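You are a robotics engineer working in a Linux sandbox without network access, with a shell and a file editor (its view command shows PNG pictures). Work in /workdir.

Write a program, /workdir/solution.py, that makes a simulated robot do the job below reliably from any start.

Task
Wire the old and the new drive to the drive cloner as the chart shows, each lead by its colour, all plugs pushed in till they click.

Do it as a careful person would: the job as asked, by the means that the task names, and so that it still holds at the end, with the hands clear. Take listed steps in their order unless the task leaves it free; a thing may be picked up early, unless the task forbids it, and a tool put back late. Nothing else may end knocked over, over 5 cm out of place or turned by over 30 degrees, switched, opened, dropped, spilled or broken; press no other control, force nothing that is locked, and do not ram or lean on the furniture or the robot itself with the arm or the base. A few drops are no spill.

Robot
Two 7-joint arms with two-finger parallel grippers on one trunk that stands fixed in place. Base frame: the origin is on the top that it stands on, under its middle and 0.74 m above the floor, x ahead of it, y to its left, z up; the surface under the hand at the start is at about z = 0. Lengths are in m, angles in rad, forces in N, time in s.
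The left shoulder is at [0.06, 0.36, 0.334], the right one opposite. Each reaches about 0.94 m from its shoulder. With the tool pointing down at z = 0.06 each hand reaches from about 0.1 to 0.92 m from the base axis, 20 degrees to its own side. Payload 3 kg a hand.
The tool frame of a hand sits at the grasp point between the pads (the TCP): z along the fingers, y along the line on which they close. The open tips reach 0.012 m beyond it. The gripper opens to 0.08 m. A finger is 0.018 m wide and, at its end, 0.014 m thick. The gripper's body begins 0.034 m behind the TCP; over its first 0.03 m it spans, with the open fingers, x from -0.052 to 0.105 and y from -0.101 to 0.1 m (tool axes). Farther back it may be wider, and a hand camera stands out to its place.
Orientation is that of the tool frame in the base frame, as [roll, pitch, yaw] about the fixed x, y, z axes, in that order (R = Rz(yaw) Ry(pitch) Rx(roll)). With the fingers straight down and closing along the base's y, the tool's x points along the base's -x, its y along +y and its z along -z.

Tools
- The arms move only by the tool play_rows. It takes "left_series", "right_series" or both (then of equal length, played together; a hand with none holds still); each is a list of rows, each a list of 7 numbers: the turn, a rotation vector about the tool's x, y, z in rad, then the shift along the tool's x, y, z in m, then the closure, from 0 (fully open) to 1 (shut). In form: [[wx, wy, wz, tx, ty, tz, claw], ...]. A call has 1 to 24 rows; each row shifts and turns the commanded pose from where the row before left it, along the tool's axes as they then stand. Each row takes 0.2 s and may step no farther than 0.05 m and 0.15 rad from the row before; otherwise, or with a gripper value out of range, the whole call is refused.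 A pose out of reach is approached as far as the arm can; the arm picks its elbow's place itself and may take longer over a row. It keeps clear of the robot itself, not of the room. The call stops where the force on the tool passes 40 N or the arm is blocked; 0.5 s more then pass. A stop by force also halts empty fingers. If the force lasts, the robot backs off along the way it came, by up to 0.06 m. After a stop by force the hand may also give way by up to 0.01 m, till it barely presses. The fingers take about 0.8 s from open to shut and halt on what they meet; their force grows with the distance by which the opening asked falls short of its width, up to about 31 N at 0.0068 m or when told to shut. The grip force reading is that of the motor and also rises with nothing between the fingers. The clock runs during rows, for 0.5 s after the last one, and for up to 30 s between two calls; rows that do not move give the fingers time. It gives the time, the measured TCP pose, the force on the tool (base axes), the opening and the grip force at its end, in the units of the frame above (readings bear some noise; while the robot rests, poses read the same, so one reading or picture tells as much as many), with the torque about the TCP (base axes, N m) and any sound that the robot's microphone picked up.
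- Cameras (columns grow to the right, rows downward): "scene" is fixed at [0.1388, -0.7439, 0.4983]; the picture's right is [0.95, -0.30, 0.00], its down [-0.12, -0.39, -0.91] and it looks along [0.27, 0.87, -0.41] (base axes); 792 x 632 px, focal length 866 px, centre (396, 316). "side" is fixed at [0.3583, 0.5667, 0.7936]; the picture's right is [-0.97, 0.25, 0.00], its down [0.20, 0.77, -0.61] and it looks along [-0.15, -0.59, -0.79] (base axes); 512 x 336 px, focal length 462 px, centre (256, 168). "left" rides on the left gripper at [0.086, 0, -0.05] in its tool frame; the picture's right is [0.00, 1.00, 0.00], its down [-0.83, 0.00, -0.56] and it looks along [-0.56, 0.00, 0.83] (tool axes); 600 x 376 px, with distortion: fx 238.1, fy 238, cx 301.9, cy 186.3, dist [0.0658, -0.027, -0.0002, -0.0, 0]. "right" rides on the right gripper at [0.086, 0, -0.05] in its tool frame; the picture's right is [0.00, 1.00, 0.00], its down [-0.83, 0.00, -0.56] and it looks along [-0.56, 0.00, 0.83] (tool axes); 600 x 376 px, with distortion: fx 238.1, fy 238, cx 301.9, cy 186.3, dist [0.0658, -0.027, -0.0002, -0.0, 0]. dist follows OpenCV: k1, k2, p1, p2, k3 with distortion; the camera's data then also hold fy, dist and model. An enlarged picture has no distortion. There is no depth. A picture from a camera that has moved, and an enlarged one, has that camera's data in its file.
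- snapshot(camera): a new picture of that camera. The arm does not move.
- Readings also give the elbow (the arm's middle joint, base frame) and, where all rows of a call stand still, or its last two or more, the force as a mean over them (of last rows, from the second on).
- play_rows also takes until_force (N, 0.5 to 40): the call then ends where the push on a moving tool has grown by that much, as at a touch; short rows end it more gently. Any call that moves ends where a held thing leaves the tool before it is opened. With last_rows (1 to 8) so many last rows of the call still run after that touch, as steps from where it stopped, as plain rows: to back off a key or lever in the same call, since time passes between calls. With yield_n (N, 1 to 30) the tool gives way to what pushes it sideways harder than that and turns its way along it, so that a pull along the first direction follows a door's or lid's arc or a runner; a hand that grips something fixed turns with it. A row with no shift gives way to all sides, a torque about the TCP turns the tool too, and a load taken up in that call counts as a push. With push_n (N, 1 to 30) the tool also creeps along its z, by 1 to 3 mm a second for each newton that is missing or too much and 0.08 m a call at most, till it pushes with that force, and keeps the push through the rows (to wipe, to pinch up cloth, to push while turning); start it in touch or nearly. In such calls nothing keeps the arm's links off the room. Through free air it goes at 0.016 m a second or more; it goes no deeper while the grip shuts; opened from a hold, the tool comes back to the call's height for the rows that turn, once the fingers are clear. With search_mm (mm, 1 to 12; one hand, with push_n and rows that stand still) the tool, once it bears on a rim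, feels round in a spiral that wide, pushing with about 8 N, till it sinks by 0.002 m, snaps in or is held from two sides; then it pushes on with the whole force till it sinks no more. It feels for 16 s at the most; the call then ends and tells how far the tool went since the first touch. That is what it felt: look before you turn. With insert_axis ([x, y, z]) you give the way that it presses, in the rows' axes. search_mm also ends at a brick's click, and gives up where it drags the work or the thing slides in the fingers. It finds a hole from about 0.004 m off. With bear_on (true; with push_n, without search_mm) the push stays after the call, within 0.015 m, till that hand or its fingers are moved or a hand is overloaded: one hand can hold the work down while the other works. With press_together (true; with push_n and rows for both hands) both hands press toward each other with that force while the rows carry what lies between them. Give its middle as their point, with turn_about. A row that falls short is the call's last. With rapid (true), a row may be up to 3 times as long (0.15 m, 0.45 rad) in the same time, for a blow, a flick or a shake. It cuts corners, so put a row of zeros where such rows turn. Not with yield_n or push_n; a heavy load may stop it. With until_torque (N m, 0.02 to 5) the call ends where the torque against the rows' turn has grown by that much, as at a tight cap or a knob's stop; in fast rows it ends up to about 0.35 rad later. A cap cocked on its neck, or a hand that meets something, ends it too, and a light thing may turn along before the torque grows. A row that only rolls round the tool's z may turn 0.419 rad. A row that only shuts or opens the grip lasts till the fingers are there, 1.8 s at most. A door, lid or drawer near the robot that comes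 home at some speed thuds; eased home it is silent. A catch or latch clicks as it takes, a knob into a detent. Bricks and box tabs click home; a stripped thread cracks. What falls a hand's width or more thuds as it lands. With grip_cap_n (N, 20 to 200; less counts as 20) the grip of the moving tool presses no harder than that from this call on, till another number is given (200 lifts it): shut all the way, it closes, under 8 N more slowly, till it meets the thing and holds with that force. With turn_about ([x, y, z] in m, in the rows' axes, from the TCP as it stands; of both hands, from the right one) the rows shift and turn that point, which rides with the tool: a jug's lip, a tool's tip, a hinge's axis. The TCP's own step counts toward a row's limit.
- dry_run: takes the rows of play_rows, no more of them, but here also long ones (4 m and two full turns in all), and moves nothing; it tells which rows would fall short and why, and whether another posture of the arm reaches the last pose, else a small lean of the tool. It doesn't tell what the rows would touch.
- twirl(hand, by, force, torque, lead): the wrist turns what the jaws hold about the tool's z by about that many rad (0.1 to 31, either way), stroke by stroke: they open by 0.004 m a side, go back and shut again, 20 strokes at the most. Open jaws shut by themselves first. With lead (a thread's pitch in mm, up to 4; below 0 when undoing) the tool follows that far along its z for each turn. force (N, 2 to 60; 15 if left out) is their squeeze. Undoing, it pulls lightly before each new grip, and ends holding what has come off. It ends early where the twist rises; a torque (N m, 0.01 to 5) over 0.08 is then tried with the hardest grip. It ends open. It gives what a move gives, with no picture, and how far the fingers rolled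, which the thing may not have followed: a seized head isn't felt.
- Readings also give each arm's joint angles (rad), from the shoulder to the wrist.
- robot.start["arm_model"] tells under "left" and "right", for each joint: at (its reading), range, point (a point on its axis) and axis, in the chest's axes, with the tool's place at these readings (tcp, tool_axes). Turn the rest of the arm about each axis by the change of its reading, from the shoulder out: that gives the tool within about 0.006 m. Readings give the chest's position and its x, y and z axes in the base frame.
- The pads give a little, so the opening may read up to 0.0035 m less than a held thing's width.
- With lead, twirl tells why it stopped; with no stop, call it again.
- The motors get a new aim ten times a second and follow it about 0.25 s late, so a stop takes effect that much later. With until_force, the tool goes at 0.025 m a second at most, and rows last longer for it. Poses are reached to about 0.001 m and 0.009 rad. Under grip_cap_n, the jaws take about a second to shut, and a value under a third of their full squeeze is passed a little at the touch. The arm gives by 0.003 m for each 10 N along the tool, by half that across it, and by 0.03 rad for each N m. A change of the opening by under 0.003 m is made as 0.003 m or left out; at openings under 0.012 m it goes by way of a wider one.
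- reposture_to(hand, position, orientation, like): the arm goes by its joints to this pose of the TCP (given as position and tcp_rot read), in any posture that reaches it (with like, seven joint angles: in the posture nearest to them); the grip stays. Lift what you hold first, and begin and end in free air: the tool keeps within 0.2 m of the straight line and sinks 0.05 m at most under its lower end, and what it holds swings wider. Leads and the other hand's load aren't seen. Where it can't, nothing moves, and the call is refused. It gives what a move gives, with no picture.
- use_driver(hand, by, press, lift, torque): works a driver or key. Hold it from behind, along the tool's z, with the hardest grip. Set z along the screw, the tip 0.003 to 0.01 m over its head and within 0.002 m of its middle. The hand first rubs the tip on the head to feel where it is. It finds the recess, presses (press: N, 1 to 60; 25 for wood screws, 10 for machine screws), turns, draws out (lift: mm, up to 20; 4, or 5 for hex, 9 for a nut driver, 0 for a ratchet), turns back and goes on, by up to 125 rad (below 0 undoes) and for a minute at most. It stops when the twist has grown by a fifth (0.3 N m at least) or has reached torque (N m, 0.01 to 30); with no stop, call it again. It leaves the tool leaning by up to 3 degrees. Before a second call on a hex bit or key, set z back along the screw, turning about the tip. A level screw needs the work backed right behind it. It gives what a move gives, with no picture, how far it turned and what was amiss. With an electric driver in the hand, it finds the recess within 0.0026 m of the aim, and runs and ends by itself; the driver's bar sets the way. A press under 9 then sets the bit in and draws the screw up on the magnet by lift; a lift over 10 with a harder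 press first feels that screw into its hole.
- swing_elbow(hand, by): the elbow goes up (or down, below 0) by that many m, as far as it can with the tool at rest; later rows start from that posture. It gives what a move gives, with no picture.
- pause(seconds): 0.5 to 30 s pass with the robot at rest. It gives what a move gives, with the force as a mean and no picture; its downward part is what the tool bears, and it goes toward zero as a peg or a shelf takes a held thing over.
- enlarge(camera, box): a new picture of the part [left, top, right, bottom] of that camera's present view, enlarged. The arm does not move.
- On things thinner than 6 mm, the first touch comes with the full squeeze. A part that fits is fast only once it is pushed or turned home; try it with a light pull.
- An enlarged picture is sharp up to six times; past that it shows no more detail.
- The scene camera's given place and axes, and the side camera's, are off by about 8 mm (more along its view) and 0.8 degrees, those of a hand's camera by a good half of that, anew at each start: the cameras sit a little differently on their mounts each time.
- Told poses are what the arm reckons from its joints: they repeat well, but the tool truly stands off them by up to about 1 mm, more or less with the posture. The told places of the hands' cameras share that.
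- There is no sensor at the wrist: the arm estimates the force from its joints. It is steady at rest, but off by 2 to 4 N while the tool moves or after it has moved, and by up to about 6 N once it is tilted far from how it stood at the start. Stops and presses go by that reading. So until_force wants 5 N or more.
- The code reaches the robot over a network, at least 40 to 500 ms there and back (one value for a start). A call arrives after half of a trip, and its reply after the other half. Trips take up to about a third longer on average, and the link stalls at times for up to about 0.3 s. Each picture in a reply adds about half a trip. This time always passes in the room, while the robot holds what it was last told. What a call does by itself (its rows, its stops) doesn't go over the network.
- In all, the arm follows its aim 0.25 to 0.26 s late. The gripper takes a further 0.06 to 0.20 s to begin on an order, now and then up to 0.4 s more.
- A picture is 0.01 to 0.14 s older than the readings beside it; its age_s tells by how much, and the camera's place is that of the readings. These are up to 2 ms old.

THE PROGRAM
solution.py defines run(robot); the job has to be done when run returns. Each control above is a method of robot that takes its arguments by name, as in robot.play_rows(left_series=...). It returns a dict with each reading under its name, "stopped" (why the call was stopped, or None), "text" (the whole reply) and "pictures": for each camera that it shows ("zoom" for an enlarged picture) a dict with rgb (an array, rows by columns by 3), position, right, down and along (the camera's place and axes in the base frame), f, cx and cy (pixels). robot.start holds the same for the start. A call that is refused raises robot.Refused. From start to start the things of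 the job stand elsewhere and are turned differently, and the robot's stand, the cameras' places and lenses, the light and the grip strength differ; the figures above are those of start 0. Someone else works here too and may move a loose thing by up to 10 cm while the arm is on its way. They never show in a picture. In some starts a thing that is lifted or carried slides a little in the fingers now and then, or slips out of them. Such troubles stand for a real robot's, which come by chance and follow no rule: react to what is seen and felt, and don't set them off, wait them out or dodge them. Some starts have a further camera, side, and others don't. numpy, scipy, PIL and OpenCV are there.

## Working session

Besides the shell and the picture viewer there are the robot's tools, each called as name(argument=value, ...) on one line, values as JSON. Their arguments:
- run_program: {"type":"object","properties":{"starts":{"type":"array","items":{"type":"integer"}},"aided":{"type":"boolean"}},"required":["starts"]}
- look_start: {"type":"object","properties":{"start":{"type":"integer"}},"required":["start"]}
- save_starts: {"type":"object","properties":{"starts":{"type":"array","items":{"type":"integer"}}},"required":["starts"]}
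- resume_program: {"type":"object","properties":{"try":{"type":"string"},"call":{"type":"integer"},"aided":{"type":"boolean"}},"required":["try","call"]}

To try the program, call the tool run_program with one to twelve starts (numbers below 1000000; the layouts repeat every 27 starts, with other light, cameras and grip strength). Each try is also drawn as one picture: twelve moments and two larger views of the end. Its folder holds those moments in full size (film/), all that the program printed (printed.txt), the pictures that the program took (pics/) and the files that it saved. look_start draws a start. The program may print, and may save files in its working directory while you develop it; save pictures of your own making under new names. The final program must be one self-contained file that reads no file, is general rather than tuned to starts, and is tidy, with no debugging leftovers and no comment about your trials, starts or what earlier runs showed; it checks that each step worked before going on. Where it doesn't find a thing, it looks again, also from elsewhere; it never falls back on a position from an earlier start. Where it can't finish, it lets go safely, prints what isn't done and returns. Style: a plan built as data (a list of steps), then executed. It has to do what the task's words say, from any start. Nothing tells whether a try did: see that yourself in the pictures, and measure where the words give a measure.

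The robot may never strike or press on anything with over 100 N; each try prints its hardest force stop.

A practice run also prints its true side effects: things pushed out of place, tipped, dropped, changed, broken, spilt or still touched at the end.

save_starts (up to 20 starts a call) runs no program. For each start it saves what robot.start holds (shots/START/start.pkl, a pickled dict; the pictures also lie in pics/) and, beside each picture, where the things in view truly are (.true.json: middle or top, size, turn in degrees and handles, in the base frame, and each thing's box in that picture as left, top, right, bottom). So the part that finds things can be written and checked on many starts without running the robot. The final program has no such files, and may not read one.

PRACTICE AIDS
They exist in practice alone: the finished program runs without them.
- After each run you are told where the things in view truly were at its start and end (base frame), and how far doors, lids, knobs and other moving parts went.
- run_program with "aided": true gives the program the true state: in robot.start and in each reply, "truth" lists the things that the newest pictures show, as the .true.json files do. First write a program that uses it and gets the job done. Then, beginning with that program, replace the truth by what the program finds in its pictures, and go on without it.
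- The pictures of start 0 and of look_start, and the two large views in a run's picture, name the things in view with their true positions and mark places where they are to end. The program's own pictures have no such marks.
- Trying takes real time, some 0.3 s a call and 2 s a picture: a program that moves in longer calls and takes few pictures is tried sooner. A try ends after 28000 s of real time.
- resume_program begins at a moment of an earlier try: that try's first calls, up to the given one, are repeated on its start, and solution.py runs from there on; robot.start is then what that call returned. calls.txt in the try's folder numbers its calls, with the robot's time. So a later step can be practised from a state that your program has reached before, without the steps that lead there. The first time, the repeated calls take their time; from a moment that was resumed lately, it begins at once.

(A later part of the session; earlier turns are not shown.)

View /workdir/runs/012_start0/film.png

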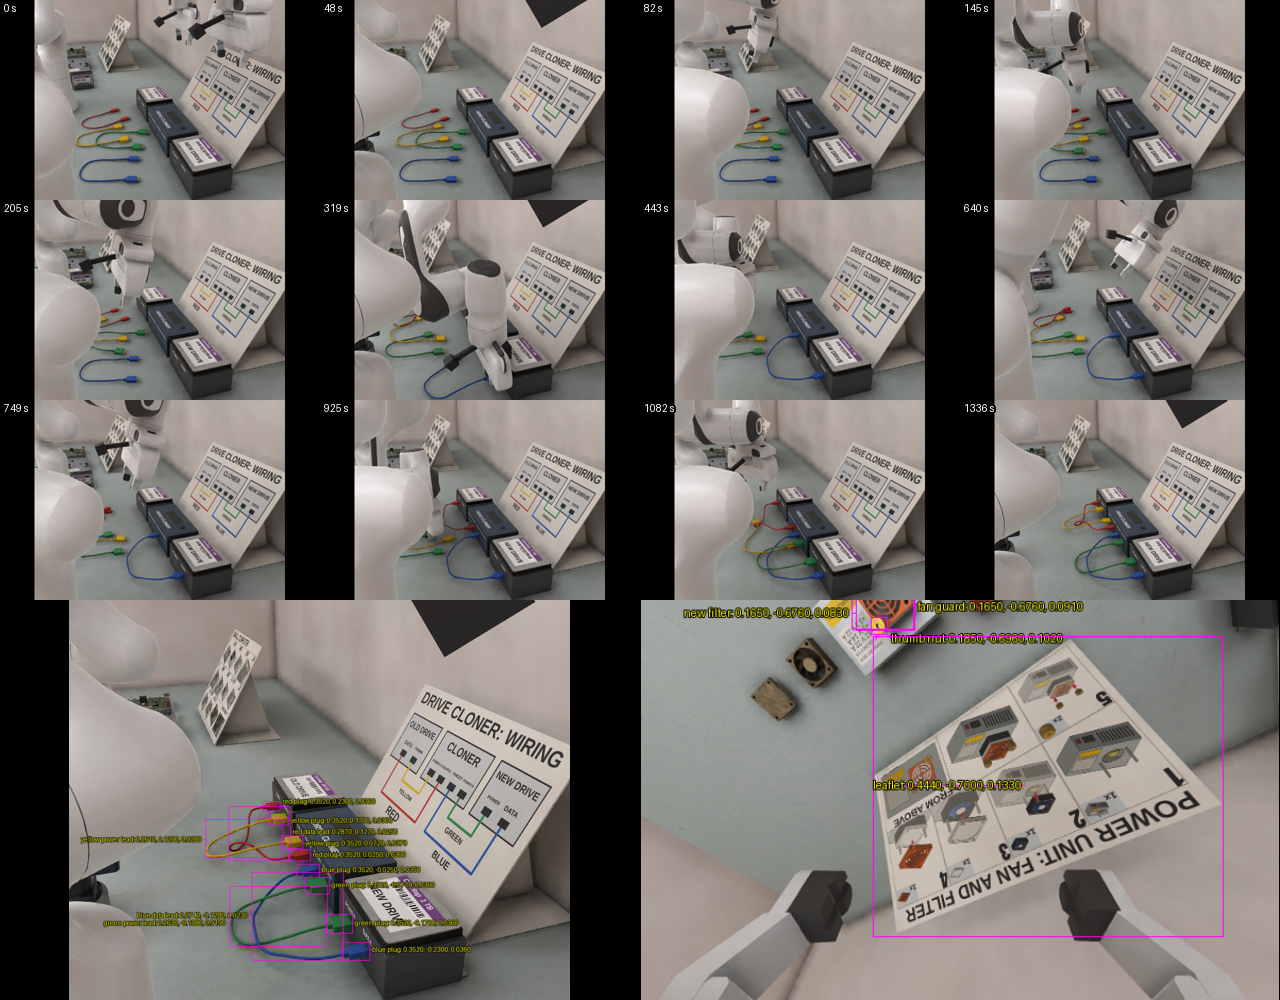

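```bash
cd /workdir && grep -v '\]        ' runs/012_start0/log.txt | cut -c1-230
```

```text
[28 t=39] ports left mount [-0.9, 3.7, 4.3, -0.8, -4.9, -1.9] [[364.6, 230.1, 35.5], [364.4, 169.9, 35.6], [364.2, 71.7, 35.9], [364.0, 24.6, 36.1], [363.9, -25.4, 36.3], [363.9, -72.3, 36.2], [363.8, -170.3, 36.3], [363.6, -230.2
[51 t=72] ports right mount [2.6, 6.5, 2.7, -1.1, 2.2, 2.0] [[364.7, 230.2, 36.3], [364.9, 170.3, 36.1], [365.0, 72.1, 35.9], [364.9, 25.0, 36.1], [364.8, -25.0, 36.1], [364.8, -72.0, 36.2], [364.9, -170.0, 36.2], [364.9, -230.0, 
[56 t=78] wiring ['red', 'yellow', 'yellow', 'red', 'blue', 'green', 'green', 'blue']
[56 t=78] == clear loops 0
[68 t=96] survey right [59, 62, 65, 68]
[68 t=96] DRAW ['yellow', 'green', 'green']
[68 t=96] take right green [293.7, -27.0, 5.2] yaw -17 pitch 1 roll 3 m0.99 tool [290.9, -26.2, 14.0] yaw -10 lean 3 clash 0.0 cost 0.2 slack 0.000 strain 0.000
[71 t=106]   fit 71 green [293.5, -27.0, 4.9] yaw -17 pitch 1 roll -0 m1.00 moved [-0.2, -0.1, -0.3]
[73 t=111]   play right {'until_force': 7} -> None None [291.0, -26.4, 13.6] F [1.2, -1.2, -1.0] w 0.0386 []
[74 t=113]   took w 0.0244 [291.0, -26.4, 13.7] yaw -10 lean 3 [0.998, 0.396, -0.075, 2.649, -0.33, 0.075, 1.44]
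[76 t=117]   play right {'until_force': 7} -> stopped in row 3 (right hand): the force on the tool changed by as much as was asked; the commanded pose now lies on the row's line, as far along as the tool got None [221.0, -26.3, 13
[78 t=121]   let go [219.8, -25.9, 95.1] yaw 7 lean 3
[91 t=138] survey right [82, 85, 88, 91]
[91 t=138] DRAW ['yellow', 'green']
[91 t=138] take right yellow [258.1, 120.1, 5.3] yaw 4 pitch 0 roll -0 m0.97 tool [255.1, 119.9, 16.8] yaw 4 lean 2 clash 0.0 cost 0.0 slack 0.000 strain 0.000
[94 t=146]   fit 94 yellow [257.6, 120.1, 5.3] yaw 3 pitch -0 roll 0 m1.00 moved [-0.4, -0.0, 0.0]
[96 t=151]   play right {'until_force': 7} -> None None [254.6, 120.0, 16.6] F [1.7, 0.2, -0.7] w 0.0361 []
[97 t=153]   took w 0.0239 [254.7, 120.0, 16.8] yaw 3 lean 2 [1.077, 0.539, 0.082, 2.295, -0.26, 0.298, 1.339]
[99 t=157]   play right {'until_force': 7} -> stopped in row 3 (right hand): the force on the tool changed by as much as was asked; the commanded pose now lies on the row's line, as far along as the tool got None [205.1, 190.5, 16
[101 t=160]   let go [205.5, 190.4, 94.9] yaw -0 lean 2
[114 t=177] survey right [105, 108, 111, 114]
[114 t=177] DRAW ['green']
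[114 t=177] take right green [329.6, 55.2, 5.4] yaw -13 pitch 1 roll -5 m0.97 tool [305.3, 61.1, 12.5] yaw -0 lean -0 clash 0.0 cost 0.7 slack 0.005 strain 0.000
[117 t=185]   fit 117 green [329.4, 55.2, 4.6] yaw -13 pitch 0 roll 1 m1.00 moved [-0.2, -0.0, -0.8]
[119 t=191]   play right {'until_force': 7} -> stopped in row 8 (right hand): the force on the tool changed by as much as was asked; the commanded pose now lies on the row's line, as far along as the tool got None [305.0, 62.3, 22
[119 t=191] SETBACK in take the fingers come down on something beside the green plug
[119 t=191] PRINT Trying to make room in front of the ports: the fingers come down on something beside the green plug.
[121 t=194]   let go [304.7, 61.2, 94.9] yaw -0 lean 0
[121 t=194] == clear loops 1
[134 t=210] survey right [125, 128, 131, 134]
[134 t=210] DRAW ['green']
[134 t=210] take right green [326.6, 54.0, 5.1] yaw -18 pitch 1 roll -3 m0.99 tool [298.0, 63.2, 12.5] yaw -4 lean -0 clash 0.0 cost 0.8 slack 0.010 strain 0.000
[137 t=218]   fit 137 green [326.1, 53.7, 4.4] yaw -18 pitch 1 roll 1 m1.00 moved [-0.4, -0.4, -0.7]
[139 t=224]   play right {'until_force': 7} -> None None [297.8, 63.1, 12.4] F [1.6, -0.6, 1.5] w 0.0161 []
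[140 t=225]   took w 0.0028 [297.7, 61.9, 12.4] yaw -5 lean -0 [1.047, 0.499, 0.009, 2.398, -0.016, 0.244, 1.148]
[142 t=230]   play right {'until_force': 7} -> None None [187.6, 73.7, 13.2] F [2.5, -0.6, 1.2] w 0.0028 []
[144 t=233]   let go [186.5, 73.1, 95.5] yaw 5 lean -0
[157 t=249] survey right [148, 151, 154, 157]
[157 t=249] order ('blue', 'yellow', 'red', 'green')
[157 t=249] == clear loops 0
[157 t=249] DRAW ['red']
[157 t=249] take right red [293.8, 169.3, 5.2] yaw 17 pitch -1 roll 3 m1.00 tool [290.9, 168.4, 14.0] yaw 10 lean 1 clash 0.0 cost 0.2 slack 0.000 strain 0.000
[160 t=258]   fit 160 red [293.3, 169.1, 5.1] yaw 16 pitch 1 roll 0 m1.00 moved [-0.6, -0.1, -0.1]
[162 t=264]   play right {'until_force': 7} -> None None [290.3, 168.5, 14.3] F [0.6, -1.6, 0.0] w 0.0304 []
[163 t=266]   took w 0.0161 [288.9, 168.7, 14.0] yaw 9 lean 1 [1.196, 0.641, -0.03, 2.084, -0.01, 0.407, 1.021]
[166 t=271] SETBACK in draw_out the right arm does not reach [0.201 0.288 0.027]
[166 t=271] PRINT Trying to make room for the blue lead: the right arm does not reach [0.201 0.288 0.027].
[168 t=273]   play right {'until_force': 7} -> stopped in row 3 (right hand): the force on the tool changed by as much as was asked; the commanded pose now lies on the row's line, as far along as the tool got None [226.7, 254.6, 2
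[170 t=277]   let go [226.5, 254.7, 96.1] yaw -2 lean 1
[170 t=277] == clear loops 1
[183 t=294] survey right [174, 177, 180, 183]
[183 t=294] == connect blue 1 attempt 0
[185 t=302] PLUG into 7
[185 t=302] take left blue [243.1, -170.1, 5.1] yaw -17 pitch -0 roll 5 m0.98 tool [240.2, -169.2, 14.0] yaw -17 lean 2 clash 0.0 cost 0.0 slack 0.000 strain 0.000
[188 t=308]   fit 188 blue [242.1, -169.9, 5.3] yaw -17 pitch -1 roll 0 m1.00 moved [-1.0, -0.1, 0.2]
[190 t=314]   play left {'until_force': 7} -> None None [239.7, -168.5, 14.3] F [1.5, 1.4, -0.2] w 0.0283 []
[191 t=315]   took w 0.0161 [239.5, -168.3, 14.2] yaw -17 lean 2 [1.148, 0.611, 0.08, 2.152, -0.201, 0.368, 1.101]
[194 t=320]   fit 194 blue [331.8, -230.3, 36.6] yaw 0 pitch 1 roll -0 m0.91 moved [0.1, 0.0, 0.3]
[194 t=320]   hold [-2.8, 0.0, 8.7] pitch -2.3 rim [0.0, 0.1, -0.1]
[196 t=326]   play left {'push_n': 28, 'search_mm': 4} -> stopped in row 5 (left hand): it sank and bears again, or is held from two sides; the commanded pose is now the measured one snap [348.6, -230.3, 45.7] F [-0.8, 0.6, 0.4] w
[196 t=326]   pushed True short [0.8, -0.1, 0.6]
[198 t=328]   let go [348.5, -229.9, 94.7] yaw -0 lean 1
[199 t=328]   fit 199 blue [351.4, -230.3, 36.6] yaw -0 pitch -1 roll 0 m1.00 moved [0.8, -0.2, 0.1]
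[199 t=328] == connect blue 0 attempt 0
[212 t=346] survey left [203, 206, 209, 212]
[212 t=346] PLUG into 4
[212 t=346] take left blue [275.2, -88.3, 6.5] yaw 38 pitch 2 roll 0 m0.98 tool [272.9, -90.2, 14.9] yaw 24 lean 4 clash 0.0 cost 0.5 slack 0.000 strain 0.000
[215 t=353]   fit 215 blue [275.6, -88.0, 6.0] yaw 38 pitch -0 roll 0 m1.00 moved [0.4, -0.0, -0.5]
[217 t=358]   play left {'until_force': 7} -> None None [272.9, -89.5, 14.9] F [0.9, -0.3, 0.6] w 0.0327 []
[218 t=359]   took w 0.0161 [272.8, -89.3, 14.7] yaw 23 lean 4 [1.182, 0.511, -0.054, 2.358, -0.183, 0.272, 1.714]
[221 t=364]   fit 221 blue [335.1, -25.4, 32.2] yaw -1 pitch 22 roll -0 m1.00 moved [3.2, -0.3, -3.6]
[221 t=364]   hold [-5.3, -0.3, 12.7] pitch 17.4 rim None
[223 t=379]   play left {'push_n': 28, 'search_mm': 4} -> stopped in row 5 (left hand): it sank and bears again, or is held from two sides; the commanded pose is now the measured one snap [351.7, -25.0, 45.6] F [-0.5, -0.6, 0.4] w
[223 t=379]   pushed True short [4.8, 0.2, -3.9]
[225 t=383]   let go [352.2, -24.7, 95.0] yaw 0 lean -6
[226 t=383]   fit 226 blue [350.8, -24.8, 36.3] yaw 0 pitch 3 roll -0 m1.00 moved [-0.1, 0.5, 0.1]
[226 t=383] == clear loops 0
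[239 t=401] survey left [230, 233, 236, 239]
[239 t=401] == connect yellow 1 attempt 0
[239 t=401] DRAW ['yellow']
[241 t=409] take right yellow [202.2, 203.9, 6.7] yaw 26 pitch -2 roll -1 m0.96 tool [170.6, 191.2, 12.5] yaw 44 lean -0 clash 8.7 cost 9.7 slack 0.015 strain 0.000
[244 t=416]   fit 244 yellow [203.0, 203.6, 6.1] yaw 25 pitch -2 roll -1 m1.00 moved [0.6, -0.5, -0.7]
[247 t=420] SETBACK in take the right arm does not reach [0.171 0.191 0.048]
[247 t=420] PRINT Trying to plug in one end of the yellow lead: the right arm does not reach [0.171 0.191 0.048].
[247 t=420]   let go [184.9, 196.5, 94.1] yaw 44 lean 0
[247 t=420] == connect yellow 1 attempt 1
[260 t=436] survey right [251, 254, 257, 260]
[260 t=436] DRAW ['yellow']
[260 t=436] take right yellow [203.8, 204.0, 5.5] yaw 24 pitch 0 roll -0 m0.95 tool [176.4, 192.3, 12.5] yaw 39 lean -0 clash 9.2 cost 10.0 slack 0.010 strain 0.000
[263 t=443]   fit 263 yellow [203.5, 204.2, 5.0] yaw 25 pitch -0 roll 2 m1.00 moved [-0.2, 0.3, -0.5]
[266 t=447] SETBACK in take the right arm does not reach [0.176 0.192 0.048]
[266 t=447] PRINT Trying to plug in one end of the yellow lead: the right arm does not reach [0.176 0.192 0.048].
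[266 t=447]   let go [181.9, 194.1, 94.9] yaw 39 lean 0
[266 t=447] == connect yellow 1 attempt 2
[270 t=452] SETBACK in travel the right arm does not reach [0.211 0.23  0.275]
[270 t=452] PRINT Trying to plug in one end of the yellow lead: the right arm does not reach [0.211 0.23  0.275].
[270 t=452]   let go [182.6, 195.8, 163.1] yaw 38 lean -0
[270 t=452] == connect yellow 1 attempt 3
[282 t=468] survey right [273, 276, 279, 282]
[282 t=468] DRAW ['yellow']
[282 t=468] take right yellow [203.8, 204.0, 5.9] yaw 24 pitch 1 roll 1 m0.81 tool [176.3, 192.3, 12.5] yaw 41 lean -0 clash 9.0 cost 9.8 slack 0.010 strain 0.000
[285 t=476]   fit 285 yellow [203.2, 204.0, 5.6] yaw 25 pitch -0 roll -0 m0.97 moved [-0.5, 0.2, -0.3]
[288 t=480] SETBACK in take the right arm does not reach [0.176 0.192 0.048]
[288 t=480] PRINT Trying to plug in one end of the yellow lead: the right arm does not reach [0.176 0.192 0.048].
[288 t=480]   let go [184.0, 195.5, 93.3] yaw 41 lean -0
[288 t=480] == connect yellow 1 attempt 4
[301 t=497] survey right [292, 295, 298, 301]
[301 t=497] DRAW ['yellow']
[301 t=497] take right yellow [203.9, 204.2, 5.4] yaw 25 pitch -0 roll 1 m0.95 tool [176.6, 192.1, 12.5] yaw 38 lean -0 clash 9.2 cost 10.0 slack 0.010 strain 0.000
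[304 t=505]   fit 304 yellow [203.6, 204.3, 5.0] yaw 25 pitch 1 roll 2 m1.00 moved [-0.2, 0.3, -0.4]
[307 t=509] SETBACK in take the right arm does not reach [0.176 0.192 0.048]
[307 t=509] PRINT Trying to plug in one end of the yellow lead: the right arm does not reach [0.176 0.192 0.048].
[307 t=509]   let go [182.8, 194.6, 95.1] yaw 38 lean 0
[307 t=509] == connect yellow 0 attempt 0
[320 t=527] survey right [311, 314, 317, 320]
[320 t=527] DRAW ['yellow']
[320 t=527] take right yellow [203.9, 203.9, 5.8] yaw 24 pitch 2 roll -0 m0.82 tool [180.8, 194.5, 12.5] yaw 35 lean -0 clash 9.4 cost 10.0 slack 0.005 strain 0.000
[323 t=535]   fit 323 yellow [203.0, 204.0, 5.6] yaw 24 pitch -0 roll -0 m1.00 moved [-0.7, 0.4, -0.2]
[326 t=539] SETBACK in take the right arm does not reach [0.18  0.195 0.048]
[326 t=539] PRINT Trying to plug in the other end of the yellow lead: the right arm does not reach [0.18  0.195 0.048].
[326 t=539]   let go [183.3, 195.8, 94.7] yaw 35 lean -0
[326 t=539] == connect yellow 0 attempt 1
[339 t=556] survey right [330, 333, 336, 339]
[339 t=556] DRAW ['yellow']
[339 t=556] take right yellow [204.1, 204.0, 5.7] yaw 25 pitch -0 roll 1 m0.92 tool [176.7, 192.0, 12.5] yaw 37 lean -0 clash 9.2 cost 10.0 slack 0.010 strain 0.000
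[342 t=564]   fit 342 yellow [203.1, 204.3, 5.2] yaw 25 pitch -0 roll 1 m1.00 moved [-0.8, 0.6, -0.6]
[345 t=568] SETBACK in take the right arm does not reach [0.176 0.192 0.048]
[345 t=568] PRINT Trying to plug in the other end of the yellow lead: the right arm does not reach [0.176 0.192 0.048].
[345 t=568]   let go [182.5, 194.9, 95.1] yaw 37 lean 0
[345 t=568] == connect yellow 0 attempt 2
[349 t=573] SETBACK in travel the right arm does not reach [0.211 0.23  0.275]
[349 t=573] PRINT Trying to plug in the other end of the yellow lead: the right arm does not reach [0.211 0.23  0.275].
[349 t=573]   let go [183.9, 196.2, 162.7] yaw 36 lean -0
[349 t=573] == connect yellow 0 attempt 3
[361 t=589] survey right [352, 355, 358, 361]
[361 t=589] DRAW ['yellow']
[361 t=589] take right yellow [203.6, 203.9, 5.7] yaw 24 pitch 1 roll 1 m0.85 tool [180.7, 194.2, 12.5] yaw 35 lean -0 clash 9.3 cost 10.0 slack 0.005 strain 0.000
[364 t=597]   fit 364 yellow [203.2, 203.9, 5.7] yaw 25 pitch 0 roll 1 m1.00 moved [-0.5, 0.1, -0.1]
[367 t=602] SETBACK in take the right arm does not reach [0.18  0.194 0.048]
[367 t=602] PRINT Trying to plug in the other end of the yellow lead: the right arm does not reach [0.18  0.194 0.048].
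[367 t=602]   let go [182.7, 195.4, 94.6] yaw 35 lean -0
[367 t=602] == connect yellow 0 attempt 4
[380 t=618] survey right [371, 374, 377, 380]
[380 t=618] DRAW ['yellow']
[380 t=618] take right yellow [204.0, 204.0, 5.5] yaw 25 pitch -0 roll 1 m0.95 tool [176.6, 192.0, 12.5] yaw 38 lean -0 clash 9.2 cost 10.0 slack 0.010 strain 0.000
[383 t=626]   fit 383 yellow [203.6, 204.4, 5.1] yaw 25 pitch 0 roll 2 m1.00 moved [-0.2, 0.5, -0.5]
[386 t=630] SETBACK in take the right arm does not reach [0.176 0.192 0.048]
[386 t=630] PRINT Trying to plug in the other end of the yellow lead: the right arm does not reach [0.176 0.192 0.048].
[386 t=630]   let go [183.1, 195.0, 93.0] yaw 38 lean 0
[386 t=630] == clear loops 0
[399 t=648] survey right [390, 393, 396, 399]
[399 t=648] == connect red 1 attempt 0
[399 t=648] DRAW ['red', 'red']
[399 t=648] take right red [237.1, 258.6, 15.4] yaw 35 pitch -0 roll -9 m0.57 tool [231.4, 254.6, 23.9] yaw 20 lean 2 clash 1.1 cost 1.8 slack 0.000 strain 0.000
[403 t=658]   fit 403 red [234.8, 256.8, 15.7] yaw 36 pitch 4 roll -17 m0.40 moved [-3.0, -0.2, 0.3]
[403 t=658] SETBACK in take the red plug is no longer where it was seen
[403 t=658] PRINT Trying to plug in one end of the red lead: the red plug is no longer where it was seen.
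[403 t=658]   let go [234.4, 257.7, 95.5] yaw 20 lean 3
[403 t=658] == connect red 1 attempt 1
[416 t=675] survey right [407, 410, 413, 416]
[416 t=675] SETBACK in connect_end a red plug is not seen
[416 t=675] PRINT Trying to plug in one end of the red lead: a red plug is not seen.
[416 t=675]   let go [361.9, -270.1, 207.4] yaw 0 lean -38
[416 t=675] == connect red 1 attempt 2
[431 t=697] SETBACK in travel the right arm does not reach [0.211 0.23  0.275]
[431 t=697] PRINT Trying to plug in one end of the red lead: the right arm does not reach [0.211 0.23  0.275].
[431 t=697]   let go [221.1, 218.8, 274.0] yaw 0 lean -12
[431 t=697] == connect red 1 attempt 3
[443 t=713] survey right [434, 437, 440, 443]
[443 t=713] DRAW ['red']
[443 t=713] PLUG into 0
[443 t=713] take right red [237.2, 258.6, 15.5] yaw 35 pitch -0 roll -9 m0.57 tool [231.5, 254.7, 24.0] yaw 20 lean 2 clash 0.9 cost 1.6 slack 0.000 strain 0.000
[447 t=721]   fit 447 red [234.5, 256.6, 16.1] yaw 36 pitch 5 roll -16 m0.41 moved [-3.4, -0.3, 0.6]
[447 t=721] SETBACK in take the red plug is no longer where it was seen
[447 t=721] PRINT Trying to plug in one end of the red lead: the red plug is no longer where it was seen.
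[447 t=721]   let go [233.1, 257.1, 95.2] yaw 21 lean 2
[447 t=721] == connect red 1 attempt 4
[460 t=740] survey right [451, 454, 457, 460]
[460 t=740] SETBACK in connect_end a red plug is not seen
[460 t=740] PRINT Trying to plug in one end of the red lead: a red plug is not seen.
[460 t=740]   let go [361.9, -269.9, 206.8] yaw 0 lean -38
[460 t=740] == connect red 0 attempt 0
[472 t=758] survey right [463, 466, 469, 472]
[472 t=758] SETBACK in connect_end a red plug is not seen
[472 t=758] PRINT Trying to plug in the other end of the red lead: a red plug is not seen.
[472 t=758]   let go [271.8, 199.8, 244.7] yaw -0 lean -19
[472 t=758] == connect red 0 attempt 1
[484 t=776] survey right [475, 478, 481, 484]
[484 t=776] SETBACK in connect_end a red plug is not seen
[484 t=776] PRINT Trying to plug in the other end of the red lead: a red plug is not seen.
[484 t=776]   let go [362.0, -269.4, 207.0] yaw -0 lean -38
[484 t=776] == connect red 0 attempt 2
[499 t=798] SETBACK in travel the right arm does not reach [0.211 0.23  0.275]
[499 t=798] PRINT Trying to plug in the other end of the red lead: the right arm does not reach [0.211 0.23  0.275].
[499 t=798]   let go [221.6, 219.0, 273.6] yaw -0 lean -12
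[499 t=798] == connect red 0 attempt 3
[511 t=814] survey right [502, 505, 508, 511]
[511 t=814] DRAW ['red']
[511 t=814] PLUG into 0
[511 t=814] take right red [237.2, 258.7, 15.4] yaw 35 pitch 0 roll -11 m0.57 tool [231.5, 254.7, 23.9] yaw 21 lean 2 clash 0.8 cost 1.6 slack 0.000 strain 0.000
[515 t=822]   fit 515 red [236.6, 258.2, 15.4] yaw 35 pitch 5 roll -12 m0.47 moved [-0.7, -0.1, 0.0]
[517 t=826]   play right {'until_force': 7} -> None None [230.6, 254.5, 24.2] F [0.5, -0.1, -0.4] w 0.0327 []
[518 t=828]   took w 0.0161 [231.1, 254.4, 23.8] yaw 20 lean 2 [1.042, 0.763, 0.262, 1.84, -0.401, 0.564, 1.215]
[521 t=832]   fit 521 red [334.4, 229.9, 35.9] yaw -1 pitch -5 roll 0 m1.00 moved [0.9, -0.2, -0.8]
[521 t=832]   hold [-7.1, -0.2, 9.4] pitch -3.2 rim [0.0, -0.2, -0.3]
[524 t=840]   play right {'push_n': 28, 'search_mm': 4} -> stopped in row 5 (right hand): it sank and bears again, or is held from two sides; the commanded pose is now the measured one snap [344.5, 230.0, 44.2] F [1.9, -0.8, -1.3]
[524 t=840]   pushed True short [0.3, -0.2, -0.8]
[526 t=842]   let go [344.8, 230.3, 95.6] yaw 0 lean 2
[527 t=842]   fit 527 red [351.7, 229.9, 36.4] yaw 0 pitch -0 roll -0 m1.00 moved [0.0, -0.3, 0.1]
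[540 t=860] survey right [531, 534, 537, 540]
[540 t=860] PLUG into 3
[540 t=860] take right red [267.4, 299.0, 5.0] yaw 32 pitch -1 roll -2 m1.00 tool [263.1, 296.4, 14.0] yaw 32 lean 1 clash 0.0 cost 0.1 slack 0.000 strain 0.000
[544 t=870]   fit 544 red [266.9, 298.7, 5.5] yaw 31 pitch -0 roll -0 m1.00 moved [-0.6, -0.0, 0.5]
[546 t=875]   play right {'until_force': 7} -> None None [262.5, 296.3, 13.7] F [1.9, -1.4, 0.6] w 0.0278 []
[547 t=877]   took w 0.0161 [262.6, 296.2, 13.7] yaw 30 lean 1 [0.698, 1.061, 0.693, 1.552, -0.862, 0.84, 1.203]
[550 t=882]   fit 550 red [333.1, 25.1, 35.0] yaw 0 pitch 0 roll 0 m0.98 moved [-0.2, -0.6, -0.6]
[550 t=882]   hold [-4.7, -0.6, 8.9] pitch -0.9 rim [0.0, -0.2, -0.3]
[552 t=890]   play right {'push_n': 28, 'search_mm': 4} -> stopped in row 5 (right hand): it sank and bears again, or is held from two sides; the commanded pose is now the measured one snap [347.8, 25.2, 44.9] F [1.3, -0.1, 0.3] w
[552 t=890]   pushed True short [0.5, -0.2, 0.1]
[554 t=893]   let go [347.5, 25.2, 94.8] yaw 0 lean -0
[555 t=893]   fit 555 red [351.8, 25.4, 36.2] yaw -0 pitch -0 roll -0 m1.00 moved [-0.1, 0.4, 0.1]
[555 t=893] == clear loops 0
[568 t=912] survey right [559, 562, 565, 568]
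[568 t=912] == connect green 1 attempt 0
[568 t=912] DRAW ['green']
[568 t=912] take right green [217.3, 76.5, 5.2] yaw 4 pitch 1 roll -1 m0.98 tool [210.3, 76.1, 16.8] yaw 18 lean 3 clash 7.4 cost 8.4 slack 0.000 strain 0.000
[571 t=920]   fit 571 green [217.3, 76.3, 4.3] yaw 4 pitch 0 roll 2 m1.00 moved [0.1, -0.2, -0.9]
[573 t=925]   play right {'until_force': 7} -> None None [211.3, 75.4, 17.4] F [0.6, -0.5, 0.1] w 0.0409 []
[574 t=926]   took w 0.0239 [211.2, 75.4, 17.6] yaw 18 lean 4 [1.148, 0.452, 0.038, 2.487, -0.384, 0.175, 1.251]
[576 t=931]   play right {'until_force': 7} -> stopped in row 3 (right hand): the force on the tool changed by as much as was asked; the commanded pose now lies on the row's line, as far along as the tool got None [200.2, 176.1, 1
[578 t=934]   let go [199.9, 175.2, 95.6] yaw 14 lean 3
[591 t=951] survey right [582, 585, 588, 591]
[591 t=951] PLUG into 5
[591 t=951] take right green [207.4, 177.6, 6.1] yaw 35 pitch -3 roll -3 m0.97 tool [204.9, 175.9, 14.8] yaw 35 lean -1 clash 0.0 cost 0.0 slack 0.000 strain 0.000
[594 t=958]   fit 594 green [206.6, 177.6, 5.7] yaw 35 pitch -3 roll -0 m1.00 moved [-0.5, 0.5, -0.4]
[597 t=964]   play right {'until_force': 7} -> None None [203.9, 175.6, 14.9] F [1.3, -0.8, -0.8] w 0.0361 []
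[598 t=966]   took w 0.0242 [203.9, 175.6, 15.0] yaw 35 lean -1 [1.321, 0.604, -0.012, 2.152, 0.038, 0.394, 0.667]
[602 t=973]   fit 602 green [332.6, -72.1, 35.8] yaw 0 pitch 2 roll 0 m1.00 moved [0.3, -0.4, -0.2]
[602 t=973]   hold [-3.8, -0.4, 9.5] pitch 0.1 rim [-0.0, -0.2, -0.2]
[604 t=979]   play right {'push_n': 28, 'search_mm': 4} -> stopped in row 5 (right hand): it sank and bears again, or is held from two sides; the commanded pose is now the measured one snap [348.7, -71.7, 45.8] F [-0.6, -1.2, -1.1
[604 t=979]   pushed True short [0.4, -0.0, 0.3]
[606 t=982]   let go [348.5, -71.8, 95.3] yaw -0 lean -1
[607 t=982]   fit 607 green [352.1, -71.8, 36.2] yaw 0 pitch -1 roll -1 m1.00 moved [0.3, 0.1, 0.0]
[607 t=982] == connect green 0 attempt 0
[620 t=1001] survey right [611, 614, 617, 620]
[620 t=1001] PLUG into 6
[620 t=1001] take right green [278.4, -111.8, 5.3] yaw -14 pitch 0 roll 3 m0.98 tool [275.5, -111.1, 14.0] yaw -14 lean 3 clash 0.0 cost 0.0 slack 0.000 strain 0.000
[623 t=1009]   fit 623 green [278.1, -111.9, 4.9] yaw -14 pitch 0 roll 1 m1.00 moved [-0.3, -0.1, -0.4]
[625 t=1014]   play right {'until_force': 7} -> None None [274.6, -111.0, 14.0] F [2.3, -2.4, 0.3] w 0.0366 []
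[626 t=1015]   took w 0.0242 [274.7, -111.0, 14.3] yaw -13 lean 3 [0.632, 0.344, 0.002, 2.756, -1.199, 0.044, 2.066]
[629 t=1020]   fit 629 green [333.3, -170.2, 36.0] yaw -0 pitch -1 roll 0 m0.98 moved [0.2, -0.2, -0.1]
[629 t=1020]   hold [-3.3, -0.2, 9.7] pitch -3.4 rim [-0.0, 0.0, -0.0]
[633 t=1028]   play right {'push_n': 28, 'search_mm': 4} -> stopped in row 5 (right hand): it sank and bears again, or is held from two sides; the commanded pose is now the measured one snap [349.4, -169.9, 45.5] F [3.9, 1.6, -11.
[633 t=1028]   pushed True short [1.1, -0.1, -0.2]
[635 t=1031]   let go [349.2, -170.4, 95.0] yaw 0 lean 2
[636 t=1031]   fit 636 green [351.9, -170.1, 36.2] yaw -0 pitch 1 roll 0 m1.00 moved [0.0, -0.1, 0.1]
[638 t=1034]   fit 638 red [351.5, 229.9, 36.4] yaw 1 pitch -0 roll 0 m1.00 moved [-0.2, -0.3, 0.1]
[640 t=1037]   fit 640 red [351.9, 25.5, 36.2] yaw -0 pitch -0 roll 0 m1.00 moved [0.0, 0.5, 0.1]
[642 t=1039]   fit 642 blue [350.8, -25.1, 36.2] yaw 0 pitch 2 roll -0 m1.00 moved [-1.0, -0.1, 0.0]
[644 t=1041]   fit 644 green [351.7, -71.5, 36.2] yaw -0 pitch -0 roll -0 m1.00 moved [-0.1, 0.4, -0.0]
[646 t=1044]   fit 646 green [352.0, -169.8, 36.3] yaw -0 pitch 0 roll 0 m1.00 moved [0.1, 0.1, 0.1]
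[648 t=1046]   fit 648 blue [351.9, -230.0, 36.2] yaw -1 pitch 0 roll 0 m1.00 moved [0.0, -0.0, 0.1]
[648 t=1046] == clear loops 0
[661 t=1064] survey right [652, 655, 658, 661]
[661 t=1064] order ('red', 'green', 'blue', 'yellow')
[661 t=1064] == clear loops 0
[661 t=1064] == connect yellow 1 attempt 0
[661 t=1064] DRAW ['yellow', 'yellow']
[661 t=1064] take right yellow [265.6, 159.2, 10.1] yaw 64 pitch -0 roll 2 m0.93 tool [254.8, 136.7, 14.8] yaw 36 lean -0 clash 2.4 cost 3.8 slack 0.005 strain 0.000
[664 t=1073]   fit 664 yellow [264.8, 159.6, 10.6] yaw 65 pitch -2 roll -3 m1.00 moved [-0.0, 0.9, 0.5]
[666 t=1078]   play right {'until_force': 7} -> stopped in row 7 (right hand): the force on the tool changed by as much as was asked; the commanded pose now lies on the row's line, as far along as the tool got None [253.7, 137.7, 
[666 t=1078] SETBACK in take the fingers come down on something beside the yellow plug
[666 t=1078] PRINT Trying to plug in one end of the yellow lead: the fingers come down on something beside the yellow plug.
[668 t=1081]   let go [253.7, 136.7, 94.9] yaw 36 lean -0
[668 t=1081] == connect yellow 1 attempt 1
[681 t=1097] survey right [672, 675, 678, 681]
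[681 t=1097] DRAW ['yellow', 'yellow']
[681 t=1097] take right yellow [257.3, 155.1, 6.6] yaw 93 pitch -1 roll 1 m0.96 tool [235.8, 82.4, 12.5] yaw 51 lean -0 clash 0.0 cost 1.8 slack 0.060 strain 0.000
[684 t=1106]   fit 684 yellow [256.2, 154.9, 6.5] yaw 93 pitch -3 roll 0 m0.98 moved [-0.1, 1.0, -0.1]
[686 t=1112]   play right {'until_force': 7} -> None None [235.7, 82.7, 12.6] F [1.9, -0.5, 1.4] w 0.0161 []
[687 t=1113]   took w 0.0025 [235.6, 82.6, 12.4] yaw 51 lean -0 [1.286, 0.489, -0.07, 2.424, 0.134, 0.232, 0.208]
[689 t=1117]   play right {'until_force': 7} -> None None [185.5, 102.2, 13.3] F [1.8, -0.4, -0.1] w 0.0028 []
[691 t=1120]   let go [185.9, 101.9, 95.1] yaw 38 lean -0
[704 t=1138] survey right [695, 698, 701, 704]
[704 t=1138] DRAW ['yellow', 'yellow']
[704 t=1138] take right yellow [267.6, 108.1, 5.6] yaw 52 pitch 2 roll -0 m0.86 tool [239.2, 73.5, 12.5] yaw 35 lean -0 clash 0.0 cost 0.9 slack 0.025 strain 0.000
[707 t=1146]   fit 707 yellow [266.9, 107.9, 5.7] yaw 53 pitch 0 roll 2 m1.00 moved [-0.7, 0.4, 0.1]
[709 t=1152]   play right {'until_force': 7} -> None None [238.6, 73.8, 12.5] F [1.4, -1.7, 1.3] w 0.0156 []
[710 t=1153]   took w 0.0028 [238.5, 73.8, 12.5] yaw 35 lean -0 [1.223, 0.476, -0.03, 2.449, 0.066, 0.218, 0.529]
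[712 t=1158]   play right {'until_force': 7} -> None None [199.2, 33.9, 13.7] F [0.9, -0.5, -1.1] w 0.0028 []
[714 t=1161]   let go [199.3, 33.4, 95.0] yaw -17 lean 1
[727 t=1178] survey right [718, 721, 724, 727]
[727 t=1178] PLUG into 1
[727 t=1178] take right yellow [244.1, 47.6, 5.3] yaw 31 pitch 0 roll -1 m0.99 tool [241.5, 46.1, 14.0] yaw 31 lean 3 clash 0.0 cost 0.0 slack 0.000 strain 0.000
[730 t=1185]   fit 730 yellow [243.8, 47.4, 5.5] yaw 31 pitch 0 roll -0 m1.00 moved [-0.3, -0.1, 0.3]
[733 t=1192]   play right {'until_force': 7} -> None None [241.3, 46.1, 14.1] F [0.8, -0.8, -0.8] w 0.0359 []
[734 t=1193]   took w 0.0242 [241.1, 46.3, 14.4] yaw 30 lean 3 [0.988, 0.447, 0.087, 2.532, -0.44, 0.133, 0.974]
[737 t=1198]   fit 737 yellow [333.1, 169.9, 36.0] yaw -0 pitch -1 roll -0 m0.98 moved [-0.6, -0.3, -0.1]
[737 t=1198]   hold [-1.9, -0.3, 9.1] pitch -3.2 rim [-0.0, -0.2, -0.1]
[739 t=1206]   play right {'push_n': 28, 'search_mm': 4} -> stopped in row 5 (right hand): it sank and bears again, or is held from two sides; the commanded pose is now the measured one snap [349.1, 170.0, 46.5] F [1.5, -0.3, -0.8
[739 t=1206]   pushed True short [-0.8, -0.3, 1.4]
[741 t=1210]   let go [349.3, 169.9, 94.9] yaw 1 lean 0
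[742 t=1210]   fit 742 yellow [351.8, 169.9, 36.4] yaw 1 pitch -4 roll -0 m1.00 moved [-0.1, -0.4, 0.3]
[742 t=1210] == connect yellow 0 attempt 0
[755 t=1227] survey right [746, 749, 752, 755]
[755 t=1227] DRAW ['yellow']
[757 t=1236] take left yellow [262.7, -92.2, 8.5] yaw -63 pitch -12 roll -1 m0.85 tool [237.9, -38.4, 20.2] yaw -76 lean -0 clash 0.0 cost 1.3 slack 0.040 strain 0.000
[760 t=1242]   fit 760 yellow [261.7, -91.2, 8.1] yaw -62 pitch -10 roll 0 m0.83 moved [-1.2, -0.4, -0.6]
[762 t=1248]   play left {'until_force': 7} -> None None [235.9, -37.6, 19.3] F [-0.6, -0.5, 1.8] w 0.0161 []
[763 t=1249]   took w 0.0025 [235.9, -37.5, 19.4] yaw -76 lean -0 [1.107, 0.408, 0.033, 2.566, -0.066, 0.168, -0.127]
[765 t=1253]   play left {'until_force': 7} -> None None [197.2, 32.0, 13.2] F [-0.3, -0.1, 1.7] w 0.0025 []
[767 t=1256]   let go [198.4, 32.0, 95.4] yaw -38 lean 0
[780 t=1275] survey left [771, 774, 777, 780]
[780 t=1275] PLUG into 2
[780 t=1275] take left yellow [230.9, -2.6, 6.9] yaw -64 pitch 3 roll 4 m0.97 tool [229.6, 0.1, 15.2] yaw -64 lean 5 clash 0.0 cost 0.0 slack 0.000 strain 0.000
[783 t=1283]   fit 783 yellow [231.5, -1.7, 6.0] yaw -65 pitch 0 roll -1 m1.00 moved [-0.6, 0.9, -0.9]
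[785 t=1288]   play left {'until_force': 7} -> None None [229.9, 1.7, 14.7] F [-0.9, -0.8, 1.4] w 0.0361 []
[786 t=1289]   took w 0.0242 [230.0, 1.9, 14.8] yaw -65 lean 5 [1.101, 0.393, 0.003, 2.721, -0.091, -0.063, 0.059]
[789 t=1294]   fit 789 yellow [332.3, 71.7, 35.1] yaw 0 pitch -1 roll 0 m1.00 moved [0.9, 0.1, -0.7]
[789 t=1294]   hold [-3.9, 0.1, 9.9] pitch -5.9 rim [0.0, 0.1, 0.4]
[793 t=1305]   play left {'push_n': 28, 'search_mm': 4} -> stopped in row 5 (left hand): it sank and bears again, or is held from two sides; the commanded pose is now the measured one snap [347.1, 72.0, 46.6] F [0.3, 1.7, -0.2] w 
[793 t=1305]   pushed True short [0.4, 0.2, 0.6]
[795 t=1308]   let go [346.9, 72.4, 94.8] yaw -0 lean 3
[796 t=1308]   fit 796 yellow [351.7, 72.2, 36.3] yaw -0 pitch -3 roll 0 m1.00 moved [0.5, 0.5, 0.3]
[798 t=1310]   fit 798 red [351.6, 229.7, 35.7] yaw 1 pitch -1 roll 1 m1.00 moved [0.0, -0.4, 0.2]
[800 t=1313]   fit 800 yellow [351.3, 169.6, 35.9] yaw 2 pitch -2 roll -0 m0.83 moved [-0.1, -0.4, 0.3]
[802 t=1315]   fit 802 yellow [351.5, 72.1, 36.2] yaw -0 pitch -3 roll 0 m1.00 moved [0.4, 0.4, 0.3]
[804 t=1317]   fit 804 red [351.4, 25.4, 36.3] yaw -0 pitch -1 roll 0 m1.00 moved [0.4, 0.8, 0.2]
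[806 t=1319]   fit 806 blue [350.5, -25.3, 36.4] yaw 1 pitch 2 roll -0 m1.00 moved [-0.4, 0.0, 0.1]
[808 t=1321]   fit 808 green [350.7, -70.7, 36.3] yaw -4 pitch -1 roll 0 m1.00 moved [-0.2, 1.6, 0.1]
[810 t=1324]   fit 810 green [351.1, -169.8, 36.5] yaw -2 pitch -1 roll 0 m1.00 moved [0.3, 0.4, 0.2]
[812 t=1326]   fit 812 blue [351.3, -230.0, 36.7] yaw -1 pitch -1 roll 0 m1.00 moved [0.7, 0.1, 0.1]
[816 t=1336] PRINT All plugs are in.
```

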